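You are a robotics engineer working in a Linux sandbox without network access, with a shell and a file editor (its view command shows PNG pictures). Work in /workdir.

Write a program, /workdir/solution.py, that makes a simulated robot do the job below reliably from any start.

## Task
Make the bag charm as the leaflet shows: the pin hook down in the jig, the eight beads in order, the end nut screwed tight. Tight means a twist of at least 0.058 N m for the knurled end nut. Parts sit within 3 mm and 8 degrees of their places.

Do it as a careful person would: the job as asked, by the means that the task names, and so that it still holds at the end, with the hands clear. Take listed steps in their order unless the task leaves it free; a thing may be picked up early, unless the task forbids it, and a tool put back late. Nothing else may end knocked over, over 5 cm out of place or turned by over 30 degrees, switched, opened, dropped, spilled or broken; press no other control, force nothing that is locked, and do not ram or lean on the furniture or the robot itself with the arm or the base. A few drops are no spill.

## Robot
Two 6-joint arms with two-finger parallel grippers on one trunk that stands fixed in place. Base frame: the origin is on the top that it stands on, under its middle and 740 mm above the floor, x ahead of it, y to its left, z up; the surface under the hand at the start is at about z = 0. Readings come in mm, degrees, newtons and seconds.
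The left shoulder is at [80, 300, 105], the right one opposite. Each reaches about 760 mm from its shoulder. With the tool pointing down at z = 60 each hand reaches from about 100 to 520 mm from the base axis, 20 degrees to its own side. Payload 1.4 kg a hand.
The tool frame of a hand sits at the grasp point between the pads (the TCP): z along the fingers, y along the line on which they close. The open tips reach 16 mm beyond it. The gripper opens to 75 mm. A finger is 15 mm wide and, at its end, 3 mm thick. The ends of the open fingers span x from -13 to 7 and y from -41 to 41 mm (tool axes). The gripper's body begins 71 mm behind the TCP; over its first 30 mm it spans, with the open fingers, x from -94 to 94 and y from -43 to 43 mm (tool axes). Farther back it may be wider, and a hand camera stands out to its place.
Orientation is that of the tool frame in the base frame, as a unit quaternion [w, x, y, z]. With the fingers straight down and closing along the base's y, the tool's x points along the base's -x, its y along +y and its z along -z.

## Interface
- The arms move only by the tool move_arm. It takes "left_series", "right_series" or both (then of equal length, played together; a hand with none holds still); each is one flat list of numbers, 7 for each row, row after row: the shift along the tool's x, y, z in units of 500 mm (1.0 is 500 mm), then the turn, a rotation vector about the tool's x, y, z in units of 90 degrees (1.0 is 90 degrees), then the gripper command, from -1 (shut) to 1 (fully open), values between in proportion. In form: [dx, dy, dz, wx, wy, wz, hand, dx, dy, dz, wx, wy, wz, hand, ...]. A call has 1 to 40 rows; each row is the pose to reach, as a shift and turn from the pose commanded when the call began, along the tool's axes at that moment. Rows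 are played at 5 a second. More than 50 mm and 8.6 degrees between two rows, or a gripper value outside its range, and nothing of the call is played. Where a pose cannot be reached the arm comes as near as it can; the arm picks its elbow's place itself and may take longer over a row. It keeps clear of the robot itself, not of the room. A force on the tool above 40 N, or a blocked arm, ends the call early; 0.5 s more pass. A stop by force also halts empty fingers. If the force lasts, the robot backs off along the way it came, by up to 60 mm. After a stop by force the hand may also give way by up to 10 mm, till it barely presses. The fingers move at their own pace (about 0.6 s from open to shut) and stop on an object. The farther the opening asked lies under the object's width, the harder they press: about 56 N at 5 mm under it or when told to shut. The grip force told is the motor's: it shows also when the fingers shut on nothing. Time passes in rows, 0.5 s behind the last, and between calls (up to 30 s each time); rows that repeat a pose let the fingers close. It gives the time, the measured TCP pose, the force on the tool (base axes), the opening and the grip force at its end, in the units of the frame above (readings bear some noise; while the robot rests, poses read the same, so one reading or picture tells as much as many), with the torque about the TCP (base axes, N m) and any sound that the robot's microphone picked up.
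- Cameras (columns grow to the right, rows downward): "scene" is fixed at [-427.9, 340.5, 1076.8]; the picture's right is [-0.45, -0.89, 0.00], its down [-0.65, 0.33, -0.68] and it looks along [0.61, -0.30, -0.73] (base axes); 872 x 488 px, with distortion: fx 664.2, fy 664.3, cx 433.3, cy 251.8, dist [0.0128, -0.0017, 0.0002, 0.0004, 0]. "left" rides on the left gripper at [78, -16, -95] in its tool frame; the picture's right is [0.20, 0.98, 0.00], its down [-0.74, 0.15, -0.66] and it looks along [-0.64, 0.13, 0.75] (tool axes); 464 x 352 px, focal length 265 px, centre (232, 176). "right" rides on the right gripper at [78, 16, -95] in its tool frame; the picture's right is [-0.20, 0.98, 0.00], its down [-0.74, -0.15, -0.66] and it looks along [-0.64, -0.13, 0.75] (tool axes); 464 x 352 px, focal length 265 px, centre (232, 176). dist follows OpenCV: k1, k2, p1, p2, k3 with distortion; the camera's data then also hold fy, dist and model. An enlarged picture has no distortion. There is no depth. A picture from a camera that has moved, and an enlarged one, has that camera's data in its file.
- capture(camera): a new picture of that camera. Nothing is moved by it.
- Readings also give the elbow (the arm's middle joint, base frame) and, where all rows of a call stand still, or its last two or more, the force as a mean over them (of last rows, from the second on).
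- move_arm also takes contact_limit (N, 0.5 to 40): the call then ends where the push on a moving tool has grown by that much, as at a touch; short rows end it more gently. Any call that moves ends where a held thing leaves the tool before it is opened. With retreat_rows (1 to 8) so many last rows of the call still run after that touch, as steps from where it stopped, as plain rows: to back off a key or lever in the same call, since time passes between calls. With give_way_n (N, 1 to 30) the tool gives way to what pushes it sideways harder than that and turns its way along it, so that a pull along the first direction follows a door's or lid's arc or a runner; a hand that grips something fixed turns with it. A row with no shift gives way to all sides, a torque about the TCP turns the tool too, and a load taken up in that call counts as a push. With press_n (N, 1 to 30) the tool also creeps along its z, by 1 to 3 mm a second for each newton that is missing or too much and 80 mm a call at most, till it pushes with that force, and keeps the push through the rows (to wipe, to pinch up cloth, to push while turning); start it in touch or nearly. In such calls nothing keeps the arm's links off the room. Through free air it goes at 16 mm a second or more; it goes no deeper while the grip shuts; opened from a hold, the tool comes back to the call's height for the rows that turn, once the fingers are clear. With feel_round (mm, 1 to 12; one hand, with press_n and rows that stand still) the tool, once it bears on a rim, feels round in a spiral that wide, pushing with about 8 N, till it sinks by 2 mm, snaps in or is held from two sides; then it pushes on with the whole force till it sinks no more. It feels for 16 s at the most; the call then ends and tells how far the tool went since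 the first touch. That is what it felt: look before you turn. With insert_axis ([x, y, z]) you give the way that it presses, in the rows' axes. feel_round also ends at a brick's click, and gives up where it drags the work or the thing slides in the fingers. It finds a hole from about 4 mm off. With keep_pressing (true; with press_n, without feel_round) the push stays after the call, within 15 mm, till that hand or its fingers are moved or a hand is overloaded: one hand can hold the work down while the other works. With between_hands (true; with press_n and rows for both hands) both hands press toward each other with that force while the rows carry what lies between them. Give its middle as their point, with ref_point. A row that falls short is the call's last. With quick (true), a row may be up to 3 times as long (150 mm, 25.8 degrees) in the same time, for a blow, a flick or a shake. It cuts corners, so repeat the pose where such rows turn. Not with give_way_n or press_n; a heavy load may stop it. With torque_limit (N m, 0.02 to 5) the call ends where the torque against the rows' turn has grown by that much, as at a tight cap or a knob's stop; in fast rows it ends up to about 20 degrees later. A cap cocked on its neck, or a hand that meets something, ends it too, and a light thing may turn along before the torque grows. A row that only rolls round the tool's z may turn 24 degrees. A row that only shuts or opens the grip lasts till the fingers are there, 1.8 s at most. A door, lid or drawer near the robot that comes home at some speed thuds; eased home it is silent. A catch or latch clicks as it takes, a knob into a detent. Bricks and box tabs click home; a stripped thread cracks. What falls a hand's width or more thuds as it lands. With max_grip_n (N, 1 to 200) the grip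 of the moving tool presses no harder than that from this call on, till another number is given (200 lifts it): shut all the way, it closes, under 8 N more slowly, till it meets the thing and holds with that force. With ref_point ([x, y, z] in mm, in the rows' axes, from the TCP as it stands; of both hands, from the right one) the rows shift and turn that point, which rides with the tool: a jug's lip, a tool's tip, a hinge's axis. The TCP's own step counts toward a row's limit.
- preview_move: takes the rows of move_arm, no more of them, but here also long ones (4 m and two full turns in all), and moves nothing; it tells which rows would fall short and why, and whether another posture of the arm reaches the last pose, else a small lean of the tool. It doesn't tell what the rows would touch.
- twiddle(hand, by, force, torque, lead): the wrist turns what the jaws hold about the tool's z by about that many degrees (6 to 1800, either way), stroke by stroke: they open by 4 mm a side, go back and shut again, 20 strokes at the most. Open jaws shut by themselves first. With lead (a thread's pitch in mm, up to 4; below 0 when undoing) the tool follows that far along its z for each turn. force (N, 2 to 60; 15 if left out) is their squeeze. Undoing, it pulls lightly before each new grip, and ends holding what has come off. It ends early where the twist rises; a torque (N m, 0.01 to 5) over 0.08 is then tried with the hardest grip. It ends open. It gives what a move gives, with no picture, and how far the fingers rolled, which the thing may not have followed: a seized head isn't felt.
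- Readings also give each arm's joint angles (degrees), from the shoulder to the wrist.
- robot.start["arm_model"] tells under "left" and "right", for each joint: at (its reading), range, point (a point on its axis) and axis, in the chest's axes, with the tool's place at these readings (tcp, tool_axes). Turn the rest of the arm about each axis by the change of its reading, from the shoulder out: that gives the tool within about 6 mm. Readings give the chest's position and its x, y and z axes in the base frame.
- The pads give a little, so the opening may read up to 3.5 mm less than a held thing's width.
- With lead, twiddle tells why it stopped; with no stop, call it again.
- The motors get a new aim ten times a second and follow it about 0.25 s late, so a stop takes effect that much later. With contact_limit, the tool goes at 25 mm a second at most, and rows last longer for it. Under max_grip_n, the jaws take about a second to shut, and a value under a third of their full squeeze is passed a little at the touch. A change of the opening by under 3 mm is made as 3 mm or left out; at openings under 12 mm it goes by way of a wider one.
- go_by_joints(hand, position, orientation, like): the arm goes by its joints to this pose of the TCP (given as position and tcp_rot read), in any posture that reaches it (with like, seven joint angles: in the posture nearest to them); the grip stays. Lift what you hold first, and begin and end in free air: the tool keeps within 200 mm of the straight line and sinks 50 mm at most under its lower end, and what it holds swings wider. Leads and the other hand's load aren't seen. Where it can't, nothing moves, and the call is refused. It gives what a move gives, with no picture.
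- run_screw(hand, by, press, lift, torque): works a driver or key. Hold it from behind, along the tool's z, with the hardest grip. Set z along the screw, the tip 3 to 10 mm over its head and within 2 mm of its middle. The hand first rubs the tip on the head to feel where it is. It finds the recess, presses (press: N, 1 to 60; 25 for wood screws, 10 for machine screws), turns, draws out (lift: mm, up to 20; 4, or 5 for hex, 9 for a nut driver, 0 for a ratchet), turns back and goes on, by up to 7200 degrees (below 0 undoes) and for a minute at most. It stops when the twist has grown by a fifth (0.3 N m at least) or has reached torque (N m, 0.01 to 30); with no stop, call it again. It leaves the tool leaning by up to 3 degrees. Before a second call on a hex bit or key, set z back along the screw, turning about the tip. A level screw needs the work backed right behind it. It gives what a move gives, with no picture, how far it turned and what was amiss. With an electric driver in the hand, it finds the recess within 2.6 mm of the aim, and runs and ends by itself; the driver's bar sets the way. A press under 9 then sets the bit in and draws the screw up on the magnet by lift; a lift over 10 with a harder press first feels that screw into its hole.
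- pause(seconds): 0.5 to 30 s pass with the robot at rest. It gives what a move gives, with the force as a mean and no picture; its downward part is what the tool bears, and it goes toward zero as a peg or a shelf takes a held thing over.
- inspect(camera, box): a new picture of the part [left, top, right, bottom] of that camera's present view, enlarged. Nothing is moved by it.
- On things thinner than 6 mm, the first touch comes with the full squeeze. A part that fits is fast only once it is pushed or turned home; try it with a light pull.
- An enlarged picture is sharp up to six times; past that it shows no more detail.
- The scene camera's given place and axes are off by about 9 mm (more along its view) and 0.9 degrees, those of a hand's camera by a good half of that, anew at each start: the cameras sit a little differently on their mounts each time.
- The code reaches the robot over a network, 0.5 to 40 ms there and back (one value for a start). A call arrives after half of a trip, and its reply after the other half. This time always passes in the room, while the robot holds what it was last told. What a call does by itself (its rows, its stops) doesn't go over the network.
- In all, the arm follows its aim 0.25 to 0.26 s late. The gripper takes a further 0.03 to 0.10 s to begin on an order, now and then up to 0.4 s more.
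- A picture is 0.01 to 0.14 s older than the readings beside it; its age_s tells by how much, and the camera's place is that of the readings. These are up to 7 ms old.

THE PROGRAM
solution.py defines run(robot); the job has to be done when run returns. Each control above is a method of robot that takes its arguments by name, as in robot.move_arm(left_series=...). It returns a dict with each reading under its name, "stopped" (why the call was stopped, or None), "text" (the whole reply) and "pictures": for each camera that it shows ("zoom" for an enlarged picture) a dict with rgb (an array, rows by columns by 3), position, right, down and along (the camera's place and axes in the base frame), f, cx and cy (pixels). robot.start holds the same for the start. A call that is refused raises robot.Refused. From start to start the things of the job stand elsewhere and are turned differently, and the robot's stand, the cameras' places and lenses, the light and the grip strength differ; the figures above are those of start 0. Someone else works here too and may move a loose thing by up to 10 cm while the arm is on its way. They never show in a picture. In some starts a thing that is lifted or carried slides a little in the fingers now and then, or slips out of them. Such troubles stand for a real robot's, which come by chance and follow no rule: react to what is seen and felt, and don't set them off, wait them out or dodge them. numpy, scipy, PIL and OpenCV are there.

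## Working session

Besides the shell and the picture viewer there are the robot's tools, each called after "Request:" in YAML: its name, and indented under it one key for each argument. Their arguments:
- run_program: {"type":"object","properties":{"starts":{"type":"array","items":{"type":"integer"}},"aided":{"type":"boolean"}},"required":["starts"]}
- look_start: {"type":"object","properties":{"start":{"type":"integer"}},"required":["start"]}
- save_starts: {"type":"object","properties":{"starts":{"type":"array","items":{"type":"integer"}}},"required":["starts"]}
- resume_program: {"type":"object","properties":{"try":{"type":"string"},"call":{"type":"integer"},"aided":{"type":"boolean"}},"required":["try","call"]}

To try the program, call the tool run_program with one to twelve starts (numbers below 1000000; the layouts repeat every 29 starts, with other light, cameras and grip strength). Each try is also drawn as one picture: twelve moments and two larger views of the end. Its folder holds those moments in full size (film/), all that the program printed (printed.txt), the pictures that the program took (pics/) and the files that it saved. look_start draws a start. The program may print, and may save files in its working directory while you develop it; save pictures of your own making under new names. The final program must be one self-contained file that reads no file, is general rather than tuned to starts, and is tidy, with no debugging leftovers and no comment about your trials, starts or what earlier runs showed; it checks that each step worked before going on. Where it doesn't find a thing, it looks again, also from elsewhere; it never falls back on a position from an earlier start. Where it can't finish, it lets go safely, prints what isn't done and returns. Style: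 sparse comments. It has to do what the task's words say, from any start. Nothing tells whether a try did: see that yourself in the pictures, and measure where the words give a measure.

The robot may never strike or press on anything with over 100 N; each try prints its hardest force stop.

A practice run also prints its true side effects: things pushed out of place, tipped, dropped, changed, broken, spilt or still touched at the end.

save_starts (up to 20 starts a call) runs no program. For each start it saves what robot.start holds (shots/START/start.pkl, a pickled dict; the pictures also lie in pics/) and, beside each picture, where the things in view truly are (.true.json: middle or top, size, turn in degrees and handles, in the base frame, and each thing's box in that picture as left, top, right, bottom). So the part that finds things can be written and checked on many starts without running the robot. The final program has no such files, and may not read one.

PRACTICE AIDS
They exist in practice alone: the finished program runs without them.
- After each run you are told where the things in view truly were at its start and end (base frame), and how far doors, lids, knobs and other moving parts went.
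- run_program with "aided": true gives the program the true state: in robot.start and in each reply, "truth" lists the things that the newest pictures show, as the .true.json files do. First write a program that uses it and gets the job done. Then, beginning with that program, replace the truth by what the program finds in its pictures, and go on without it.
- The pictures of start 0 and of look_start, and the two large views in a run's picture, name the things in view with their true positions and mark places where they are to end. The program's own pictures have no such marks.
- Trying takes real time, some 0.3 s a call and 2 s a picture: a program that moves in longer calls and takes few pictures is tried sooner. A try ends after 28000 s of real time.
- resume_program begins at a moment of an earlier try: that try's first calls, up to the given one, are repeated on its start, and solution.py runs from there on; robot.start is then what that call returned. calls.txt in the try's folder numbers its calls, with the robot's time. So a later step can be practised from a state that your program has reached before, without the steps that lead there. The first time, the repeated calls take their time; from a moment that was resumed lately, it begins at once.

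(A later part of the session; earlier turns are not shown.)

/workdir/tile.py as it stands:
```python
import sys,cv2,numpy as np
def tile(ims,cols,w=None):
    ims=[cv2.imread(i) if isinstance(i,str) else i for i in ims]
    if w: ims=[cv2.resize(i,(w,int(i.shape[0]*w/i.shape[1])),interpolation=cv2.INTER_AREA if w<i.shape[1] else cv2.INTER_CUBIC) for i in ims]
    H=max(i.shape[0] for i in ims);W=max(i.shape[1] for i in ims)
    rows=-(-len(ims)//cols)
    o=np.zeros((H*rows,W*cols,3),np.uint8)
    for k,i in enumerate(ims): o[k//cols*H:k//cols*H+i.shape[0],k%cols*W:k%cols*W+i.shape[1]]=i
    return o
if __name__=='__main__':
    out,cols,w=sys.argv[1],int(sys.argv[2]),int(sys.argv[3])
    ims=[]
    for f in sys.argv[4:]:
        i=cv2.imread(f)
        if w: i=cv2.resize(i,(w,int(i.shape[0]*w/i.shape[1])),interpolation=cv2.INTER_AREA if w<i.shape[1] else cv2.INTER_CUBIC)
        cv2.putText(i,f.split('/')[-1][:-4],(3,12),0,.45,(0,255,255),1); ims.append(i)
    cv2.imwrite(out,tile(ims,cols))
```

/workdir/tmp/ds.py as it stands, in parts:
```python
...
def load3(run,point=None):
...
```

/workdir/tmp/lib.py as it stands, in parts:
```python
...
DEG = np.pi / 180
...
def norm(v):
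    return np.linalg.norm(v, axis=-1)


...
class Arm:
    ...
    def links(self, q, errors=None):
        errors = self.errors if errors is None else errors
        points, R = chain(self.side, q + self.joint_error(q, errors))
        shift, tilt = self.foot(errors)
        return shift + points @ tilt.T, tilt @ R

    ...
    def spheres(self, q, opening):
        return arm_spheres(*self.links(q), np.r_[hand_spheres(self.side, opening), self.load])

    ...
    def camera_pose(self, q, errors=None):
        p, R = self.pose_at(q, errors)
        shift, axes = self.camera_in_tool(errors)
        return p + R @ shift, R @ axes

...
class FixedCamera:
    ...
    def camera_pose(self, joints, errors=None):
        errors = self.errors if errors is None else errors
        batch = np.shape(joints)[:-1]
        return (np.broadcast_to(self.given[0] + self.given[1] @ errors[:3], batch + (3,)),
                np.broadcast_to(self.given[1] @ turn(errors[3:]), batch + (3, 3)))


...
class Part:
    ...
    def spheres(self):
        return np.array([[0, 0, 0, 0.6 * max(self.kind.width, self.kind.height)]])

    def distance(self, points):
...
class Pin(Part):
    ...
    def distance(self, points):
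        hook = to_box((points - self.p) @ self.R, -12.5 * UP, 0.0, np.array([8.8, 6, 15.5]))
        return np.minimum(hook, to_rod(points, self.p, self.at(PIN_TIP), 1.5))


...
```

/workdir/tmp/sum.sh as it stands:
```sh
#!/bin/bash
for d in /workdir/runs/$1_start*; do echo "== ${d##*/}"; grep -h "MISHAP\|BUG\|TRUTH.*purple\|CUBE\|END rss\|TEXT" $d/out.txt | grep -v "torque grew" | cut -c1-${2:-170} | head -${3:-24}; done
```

```bash
cd /workdir; tmp/sum.sh 026 150 14 | grep -v TRUTH; for s in 0 3 11 19; do echo; echo "-- $s"; grep "nut_gap\|TWIST" runs/026_start$s/out.txt | sed 's/.*nut_gap([a-z]* [0-9.-]*) -> /g/; s/.*TWIST //; s/ -> /\//' | tail -24 | tr '\n' '|'; done
```

```text
== 026_start0
 783 c488 MISHAP thread the held purple part was not seen from two sides
1662 c899 END rss 344.7 cpu 176.381466142
== 026_start11
 397 c265 MISHAP thread the white part cannot be reached
 455 c308 MISHAP thread the orange part cannot be reached
 472 c316 MISHAP thread the orange part cannot be reached
 489 c324 MISHAP thread the orange part cannot be reached
 506 c332 MISHAP thread the orange part cannot be reached
 522 c340 MISHAP thread the orange part cannot be reached
 539 c348 MISHAP thread the orange part cannot be reached
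 586 c377 MISHAP thread the orange part is not where it was
1582 c898 END rss 369.776 cpu 154.616046598
== 026_start15
 901 c605 MISHAP start_nut a pose is out of reach
 901 c605 MISHAP traced a pose is out of reach
 901 c605 MISHAP traced a pose is out of reach
 901 c605 MISHAP traced a pose is out of reach
 901 c605 MISHAP traced a pose is out of reach
 901 c605 MISHAP traced a pose is out of reach
 901 c605 MISHAP traced a pose is out of reach
 901 c605 MISHAP traced a pose is out of reach
 901 c605 MISHAP traced a pose is out of reach
 901 c605 MISHAP traced a pose is out of reach
 901 c605 MISHAP traced a pose is out of reach
== 026_start19
 525 c344    TEXT move_arm the left forearm leant on something, up to 7 N
 526 c345    TEXT move_arm the left forearm leant on something, up to 14 N
 528 c346    TEXT move_arm the left forearm leant on something, up to 16 N
 530 c348    TEXT move_arm the left forearm leant on something, up to 24 N
 533 c349    TEXT move_arm the left forearm leant on something, up to 36 N | hardest press of base, trunk or arm so far: 36 N
 536 c350    TEXT move_arm the left forearm leant on something, up to 44 N | hardest press of base, trunk or arm so far: 44 N | stops so far: 1 | stop
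 536 c350 MISHAP thread stopped in row 4 (left hand): the arm was blocked (forearm on something outside); the commanded pose is now the measured one
 537 c351    TEXT move_arm hardest press of base, trunk or arm so far: 44 N | stops so far: 1
 541 c352    TEXT move_arm hardest press of base, trunk or arm so far: 44 N | stops so far: 1
 544 c353    TEXT move_arm hardest press of base, trunk or arm so far: 44 N | stops so far: 1
 546 c354    TEXT move_arm hardest press of base, trunk or arm so far: 44 N | stops so far: 1
 548 c357    TEXT move_arm hardest press of base, trunk or arm so far: 44 N | stops so far: 1
 551 c360    TEXT move_arm hardest press of base, trunk or arm so far: 44 N | stops so far: 1
 552 c361    TEXT move_arm hardest press of base, trunk or arm so far: 44 N | stops so far: 1
== 026_start3
 312 c194 MISHAP stand_pin the pin part is not in the fingers
 429 c253    TEXT move_arm the left forearm leant on something, up to 7 N
 430 c254    TEXT move_arm the left forearm leant on something, up to 12 N
 430 c255    TEXT move_arm the left forearm leant on something, up to 12 N
 432 c256    TEXT move_arm the left forearm leant on something, up to 13 N
 434 c257    TEXT move_arm the left forearm leant on something, up to 12 N
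 904 c607 MISHAP thread the gold part is not in its place
1458 c831 END rss 344.408 cpu 161.809669664
== 026_start5
 121 c116 MISHAP BUG , in step
 657 c522 MISHAP thread the held purple part was not seen from two sides
 833 c645    TEXT move_arm left hand out of reach, approached as far as the arm can: row 2 (row 2: the arm would meet the robot's body; short by 6.0 m
 833 c645 MISHAP thread the arm fell short of a pose
 894 c678    TEXT move_arm left hand out of reach, approached as far as the arm can: row 5 (row 5: the arm would meet the robot's body; short by 7.0 m
 895 c680    TEXT move_arm left hand out of reach, approached as far as the arm can: row 1 (row 1: the arm would meet the robot's body; short by 5.0 m
 895 c680 MISHAP thread the arm fell short of a pose
 926 c699    TEXT move_arm left hand out of reach, approached as far as the arm can: row 2 (row 2: the arm would meet the robot's body; short by 10.0 
 926 c699 MISHAP thread the arm fell short of a pose

-- 0
0.07/0.00 c134 p-133 k-105|g1.45|0.06/0.07 c134 p-134 k150|g1.34|0.06/0.02 c133 p-138 k46|g1.16|0.09/0.02 c134 p-138 k-58|g0.91|0.08/0.02 c134 p-139 k-163|g0.73|0.04/-0.02 c134 p-139 k93|g0.39|0.05/0.04 c134 p-139 k-12|g0.20|0.13/0.02 c133 p-140 k-114|g0.24|0.10/0.01 c133 p-141 k152|g-0.02|0.13/0.04 c133 p-141 k55|g0.12|0.13/0.00 c133 p-142 k-34|g0.03|0.22/0.07 c134 p-141 k-33|g0.16|
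-- 3
0.04/0.03 c89 p-178 k-71|g1.45|0.03/0.03 c88 p-178 k-176|g1.36|0.08/0.01 c89 p-178 k79|g1.14|0.01/-0.02 c88 p-179 k-26|g1.07|0.04/0.03 c89 p-178 k-131|g0.89|0.04/0.05 c88 p-178 k124|g0.72|0.04/0.00 c88 p-178 k20|g0.57|0.08/-0.02 c88 p-179 k-85|g0.35|0.14/-0.01 c88 p-179 k173|g0.45|0.24/0.05 c88 p-179 k124|g0.38|0.20/0.03 c88 p-179 k123|g0.40|0.20/0.00 c88 p-180 k123|g0.42|
-- 11
0.03/-0.01 c-1 p-1 k119|g1.55|0.08/0.05 c-2 p-2 k9|g1.39|0.06/0.04 c-1 p-3 k-100|g1.13|0.08/0.04 c-1 p-3 k151|g0.91|0.10/0.03 c-1 p-10 k42|g0.81|0.07/0.03 c-2 p-11 k-67|g0.60|0.09/0.07 c-2 p-11 k-177|g0.40|0.09/0.06 c-2 p-11 k73|g0.19|0.06/0.01 c-2 p-15 k-36|g0.18|0.16/0.06 c-2 p-15 k-98|g0.28|0.25/0.04 c-2 p-15 k-110|g0.25|0.22/0.03 c-2 p-15 k-111|g0.30|
-- 19
-0.01/0.02 c-92 p-178 k-162|g1.41|0.02/0.05 c-92 p-178 k94|g1.25|0.03/0.04 c-92 p-178 k-11|g1.06|0.07/0.03 c-92 p-179 k-115|g0.81|0.08/0.00 c-92 p-179 k140|g0.69|0.10/0.02 c-92 p-179 k36|g0.56|0.07/0.02 c-92 p-180 k-69|g0.40|0.12/-0.01 c-92 p180 k-166|g0.41|0.20/0.01 c-92 p180 k159|g0.34|0.16/0.04 c-92 p180 k158|g0.35|0.28/0.04 c-92 p179 k157|g0.37|0.19/0.02 c-92 p179 k156|g0.43|
```

```bash
cd /workdir; n=$(grep -n "STEP screw" runs/026_start15/out.txt | head -1 | cut -d: -f1); sed -n "$((n-22)),$((n+26))p" runs/026_start15/out.txt | cut -c1-200
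```

```text
sed: invalid option -- '2'
Usage: sed [OPTION]... {script-only-if-no-other-script} [input-file]...

  -n, --quiet, --silent
                 suppress automatic printing of pattern space
      --debug
                 annotate program execution
  -e script, --expression=script
                 add the script to the commands to be executed
  -f script-file, --file=script-file
                 add the contents of script-file to the commands to be executed
  --follow-symlinks
                 follow symlinks when processing in place
  -i[SUFFIX], --in-place[=SUFFIX]
                 edit files in place (makes backup if SUFFIX supplied)
  -l N, --line-length=N
                 specify the desired line-wrap length for the 'l' command
  --posix
                 disable all GNU extensions.
  -E, -r, --regexp-extended
                 use extended regular expressions in the script
                 (for portability use POSIX -E).
  -s, --separate
                 consider files as separate rather than as a single,
                 continuous long stream.
      --sandbox
                 operate in sandbox mode (disable e/r/w commands).
  -u, --unbuffered
                 load minimal amounts of data from the input files and flush
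                 the output buffers more often
  -z, --null-data
                 separate lines by NUL characters
      --help     display this help and exit
      --version  output version information and exit

If no -e, --expression, -f, or --file option is given, then the first
non-option argument is taken as the sed script to interpret.  All
remaining arguments are names of input files; if no input files are
specified, then the standard input is read.

GNU sed home page: <https://www.gnu.org/software/sed/>.
General help using GNU software: <https://www.gnu.org/gethelp/>.
```

```bash
cd /workdir
grep -A14 "MISHAP BUG" runs/026_start5/out.txt | cut -c1-150 | head -18; n=$(grep -n "MISHAP start_nut" runs/026_start15/out.txt | head -1 | cut -d: -f1); sed -n "$((n-14)),$((n+3))p" runs/026_start15/out.txt | cut -c1-200; for s in 19 3; do n=$(grep -n "leant" runs/026_start$s/out.txt | head -1 | cut -d: -f1); sed -n "$((n-4)),$((n+8))p" runs/026_start$s/out.txt | cut -c1-220; done
```

```text
 121 c116 MISHAP BUG , in step
    try: fn(b,*a)
         ~~^^^^^^
  File "solution.py", line 2643, in take_stock
    survey(bench)
    ~~~~~~^^^^^^^
  File "solution.py", line 1530, in survey
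    bench.parts = calibrate(bench, wide, close, tips)
                  ~~~~~~~~~^^^^^^^^^^^^^^^^^^^^^^^^^^
  File "solution.py", line 1465, in calibrate
    fit = search(view, kind.shape, upright_poses(kind, p), reach, [6, 6, 6, 0.01, 0.01, 1], count=2)
  File "solution.py", line 984, in search
    for _, pose in match(view, shape, poses, reach, grain, count)]
                   ~~~~~^^^^^^^^^^^^^^^^^^^^^^^^^^^^^^^^^^^^^^^^^
  File "solution.py", line 908, in match
 858 c592    spot_held(v285 grasp(left hp[-2.5  1.3 10.4] axis[-1.    0.01  0.02] open31) ([279.74 148.26 192.73],arr) False) -> None
 859 c593    spot_held(v286 grasp(left hp[-2.5  1.3 10.4] axis[-1.    0.01  0.02] open31) ([279.74 148.26 192.73],arr) False) -> None
 866 c595    spot_held(v287 grasp(left hp[-2.5  1.3 10.4] axis[-1.    0.01  0.02] open31) ([279.74 148.26 192.73],arr) False) -> fit([279.9 147.9 193.3] z[-0.02  0.    1.  ] s0.52 e16 sh0.50)
 866 c595   measure(grasp(left hp[-2.5  1.3 10.4] axis[-1.    0.01  0.02] open31) [279.93 149.27 183.99] 30 (,([279.93 149.27 179.99],arr))) -> ([280.32 148.21 193.27],arr)
 870 c598       go left [269.6 149.6 189.9] err [ 0.3  0.2 -0.8] F [-1.0, -0.9, 0.8] open 14.1
 871 c599    spot_held(v288 grasp(left hp[-2.4  0.7 10.3] axis[-1.    0.03  0.02] open31) ([280.27 149.5  191.69],arr) True) -> fit([279.7 149.1 191.6] z[ 0.01 -0.01  1.  ] s0.46 e29 sh0.97)
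 872 c600    spot_held(v289 grasp(left hp[-2.4  0.7 10.3] axis[-1.    0.03  0.02] open31) ([279.7  149.11 191.58],arr) False) -> fit([278.8 148.6 192. ] z[-0.02 -0.03  1.  ] s0.56 e17 sh0.46)
 872 c600   measure(grasp(left hp[-2.4  0.7 10.3] axis[-1.    0.03  0.02] open31) [279.93 149.27 183.99] 30 (,([279.93 149.27 179.99],arr))) -> ([279.94 149.06 191.88],arr)
 872 c600  align(grasp(left hp[-2.5  1.3 10.4] axis[-1.    0.01  0.02] open31) [279.93 149.27 192.49] arr [279.93 149.27 183.99] 30 (,([279.93 149.27 179.99],arr))) -> arr
 874 c601       go left [270.  150.  182.4] err [-0.3  1.1  0.6] F [-0.6, -0.2, 1.0] open 14.1
 880 c602       go left [270.  150.  179.4] err [ 0.2 -0.7 -0.4] F [-0.8, 0.8, 2.3] open 14.1
 880 c602  lower(grasp(left hp[-2.6  0.2 10. ] axis[-1.    0.03  0.02] open31) ([279.93 149.27 185.19],[279.93 149.27 182.19]) arr 2.00) -> True
 880 c603  nut_gap(left 4.20) -> 3.46
 896 c604  sweep(grasp(left hp[-2.6  0.2 10. ] axis[-1.    0.03  0.02] open31) [280.04 148.88 180.75] -1.40) -> None
 901 c605 MISHAP start_nut a pose is out of reach
 901 c605 STEP traced
 901 c605   let_go() TROUBLE a pose is out of reach
 901 c605  recover() TROUBLE a pose is out of reach
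 515 c339 STEP thread orange
 517 c341  examine(orange@[173.3  83.4  11.5] z[0. 0. 1.]) -> True
 520 c341  plan(orange@[172.9  82.6  11.6] z[-0. -0.  1.]) -> grasp(left hp[-0.5  0.  11. ] axis[-0.57  0.   -0.82] open41)
 524 c343   refit(orange@[172.9  82.6  11.6] z[-0. -0.  1.] (v219)) -> None
 525 c344    TEXT move_arm the left forearm leant on something, up to 7 N
 525 c344      AT [('left', [191.6, 81.6, 36.4], [0.168, 0.861, 0.406, -0.258]), ('right', [299.8, -69.5, 219.1], [-0.275, 0.703, -0.571, -0.323])]
 525 c344    STRAYED left 10.4 mm 2.9 deg rows 4 [-45.6   -8.34 134.61  43.87  34.64  80.83] [-45.59  -7.47 134.63  45.89  34.55  80.89]
 526 c345    TEXT move_arm the left forearm leant on something, up to 14 N
 526 c345      AT [('left', [191.4, 79.8, 34.8], [0.169, 0.862, 0.403, -0.258]), ('right', [299.8, -69.5, 219.1], [-0.275, 0.703, -0.571, -0.323])]
 526 c345    STRAYED left 22.8 mm 5.9 deg rows 2 [-45.91  -8.03 134.78  43.18  34.66  80.83] [-45.89  -6.98 135.06  47.74  34.56  80.83]
 528 c346    TEXT move_arm the left forearm leant on something, up to 16 N
 528 c346      AT [('left', [190.7, 80.9, 32.6], [0.163, 0.861, 0.406, -0.26]), ('right', [299.8, -69.4, 219.1], [-0.275, 0.703, -0.571, -0.323])]
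 528 c346    STRAYED left 33.5 mm 8.1 deg rows 3 [-45.85  -7.44 134.72  43.41  34.66  80.75] [-45.87  -6.72 135.43  50.11  34.56  80.79]
 423 c246  plan(gold@[175.2 126.6   4.5] z[-0. -0.  1.]) -> grasp(left hp[ 1.4  0.  14.8] axis[-0.57  0.   -0.82] open34)
 425 c248   refit(gold@[175.2 126.6   4.5] z[-0. -0.  1.] (v172)) -> None
 427 c251       go left [183.  142.6  29.7] err [-1.4 -0.4 -0.3] F [2.0, 0.0, 0.8] open 34.1
 428 c252   refit(gold@[177.  127.8   4.5] z[-0.  0.  1.] (v172,v173)) -> None
 429 c253    TEXT move_arm the left forearm leant on something, up to 7 N
 429 c253      AT [('left', [188.1, 133.3, 16.5], [0.168, 0.796, 0.521, -0.258]), ('right', [150.2, -467.2, 191.0], [0.105, 0.487, 0.863, -0.083])]
 429 c253    STRAYED left 16.8 mm 4.6 deg rows 3 [-35.75 -15.31 144.78  41.97  34.96  75.13] [-35.86 -14.53 144.77  45.61  35.01  74.82]
 430 c254    TEXT move_arm the left forearm leant on something, up to 12 N
 430 c254      AT [('left', [187.4, 134.0, 14.1], [0.16, 0.796, 0.524, -0.257]), ('right', [150.2, -467.2, 191.0], [0.105, 0.487, 0.863, -0.083])]
 430 c254    STRAYED left 28.9 mm 7.0 deg rows 3 [-36.09 -14.53 144.64  41.97  34.46  74.74] [-36.17 -14.19 145.19  47.93  34.73  74.51]
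 430 c255    TEXT move_arm the left forearm leant on something, up to 12 N
 430 c255      AT [('left', [183.0, 136.9, 13.6], [0.154, 0.796, 0.525, -0.259]), ('right', [150.2, -467.2, 191.1], [0.105, 0.487, 0.863, -0.083])]
 430 c255    STRAYED left 35.7 mm 8.7 deg rows 3 [-36.19 -15.06 145.07  42.81  34.42  74.77] [-36.15 -14.62 145.77  50.24  34.93  74.65]
```

```bash
cd /workdir/tmp; export OMP_NUM_THREADS=1 OPENBLAS_NUM_THREADS=1; cat > t48.py <<'E'
import ds
from lib import *
np.set_printoptions(precision=0,suppress=True,linewidth=200)
for run,pt,q in (('026_19','thread4',[-45.6,-8.34,134.61,43.87,34.64,80.83]),('026_3','stand_pin1',[-35.75,-15.31,144.78,41.97,34.96,75.13])):
    b,V=ds.load3(run,pt); L=b.arms['left']; q=np.array(q)*DEG
    P,R=L.links(q); print(run,'jig',b.jig[0],'points',P.ravel(),'z',R[:,2]*100,'x',R[:,0]*100,'cam',L.camera_pose(q)[0])
    c,r=L.spheres(q,41); d=b.distance(c,[p for p in b.parts if not p.placed and norm(p.p-P[4])<30])-r; o=np.argsort(d)[:5]; print([(int(i-len(c)),c[i],round(d[i])) for i in o])
    print('pin', (b.pin.distance(c)-r).min(), (b.pin.distance(c)-r).argmin()-len(c))
E
python t48.py; grep -A18 "MISHAP BUG" ../runs/026_start5/out.txt | tail -6 | cut -c1-200; grep -n "c35[0-9]\|c36[0-5]" ../runs/026_start19/out.txt | grep -v "TEXT\| AT" | cut -c1-160 | head; sed -n '344p' ../runs/026_start19/calls.txt; ls ../runs/026_start19/film
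```

```text
026_19 jig [281. 101.   0.] points [ 78. 289. 106.  50. 315. 367. 213. 149. 270. 221. 141. 197. 191.  88.  37.] z [-32. -49. -81.] x [ 51.  64. -58.] cam [251. 194.  69.]
[(-3, array([ 69., 297., 185.]), -6), (-73, array([169.,  94.,  23.]), -1), (-71, array([171.,  97.,  21.]), 0), (-75, array([167.,  92.,  26.]), 1), (-65, array([173.,  99.,  25.]), 3)]
pin 27.68319142096179 -16
026_3 jig [285. 151.   0.] points [ 62. 289. 104.   5. 328. 359. 191. 195. 252. 205. 186. 180. 189. 125.  20.] z [-18. -56. -81.] x [ 33.  74. -59.] cam [218. 244.  47.]
[(-3, array([ 45., 301., 181.]), -9), (-71, array([168., 129.,   4.]), 3), (-73, array([166., 126.,   7.]), 5), (-70, array([209., 112.,   7.]), 5), (-65, array([168., 131.,   8.]), 6)]
pin 39.00382940805035 -16
                   ~~~~~^^^^^^^^^^^^^^^^^^^^^^^^^^^^^^^^^^^^^^^^^
  File "solution.py", line 908, in match
    field = np.pad(edge_field(view, shrink), ((r, r + 1), (r, r + 1), (0, 0)))
    pad_width = _as_pairs(pad_width, array.ndim, as_index=True)
167: 536 c350  take(grasp(left hp[-0.5  0.  11. ] axis[-0.57  0.   -0.82] open41)) TROUBLE stopped in row 4 (left hand): the arm was blocked (forearm on somethi
168: 536 c350 MISHAP thread stopped in row 4 (left hand): the arm was blocked (forearm on something outside); the commanded pose is now the measured one
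169: 536 c350 STEP traced
171: 537 c351    STRAYED left 9.3 mm 2.7 deg rows 4 [-45.01  -8.55 134.47  42.19  34.83  81.95] [-45.09  -9.13 134.74  39.76  34.98  81.92]
172: 537 c351   let_go() -> None
174: 541 c352    STRAYED left 10.8 mm 2.8 deg rows 30 [ 58.7  -20.44 103.56  80.64  -3.84   0.94] [ 60.19 -20.56 105.96  78.95  -0.77   1.8 ]
175: 541 c352   park(left) -> None
177: 544 c353   park(right) -> None
180: 549 c359    stance(1.80) -> ([281.57 102.43  34.14],arr)
181: 550 c359    crown_grasp(pin@[281.5 101.3  33.5] z[-0. -0.  1.] [281.46 101.26 168.01]) -> (grasp(left hp[ 0.   0.  13.3] axis[-0.5   0.   -0.87] open26),ar
344 361.0 s move_arm
00_0s.png
01_39s.png
02_106s.png
03_152s.png
04_242s.png
05_319s.png
06_472s.png
07_603s.png
08_703s.png
09_792s.png
10_976s.png
11_1070s.png
```

```bash
cd /workdir && ls && wc -l src/*.py && cat build.sh
```

```text
__pycache__
build.sh
out.txt
pics
runs
shots
solution.py
src
start0
tile.py
tmp
   161 src/arm.py
   125 src/calib.py
   105 src/dev.py
    37 src/devlib.py
    48 src/exp1.py
    29 src/exp10.py
    39 src/exp11.py
    32 src/exp12.py
    26 src/exp13.py
    23 src/exp2.py
    37 src/exp3.py
    24 src/exp4.py
    26 src/exp5.py
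    24 src/exp6.py
    16 src/exp7.py
    25 src/exp8.py
    38 src/exp9.py
   282 src/find.py
    35 src/full.py
   651 src/job.py
   155 src/kin.py
    91 src/kin0.py
   224 src/plan.py
   295 src/scene.py
   315 src/shapes.py
   127 src/survey.py
   272 src/vision.py
    82 src/world.py
  3344 total
#!/bin/bash
# build.sh out extra...
out=$1; shift
cat $(for m in kin world arm vision shapes calib scene survey find plan job; do [ -f src/$m.py ] && echo src/$m.py; done) "$@" > $out
```

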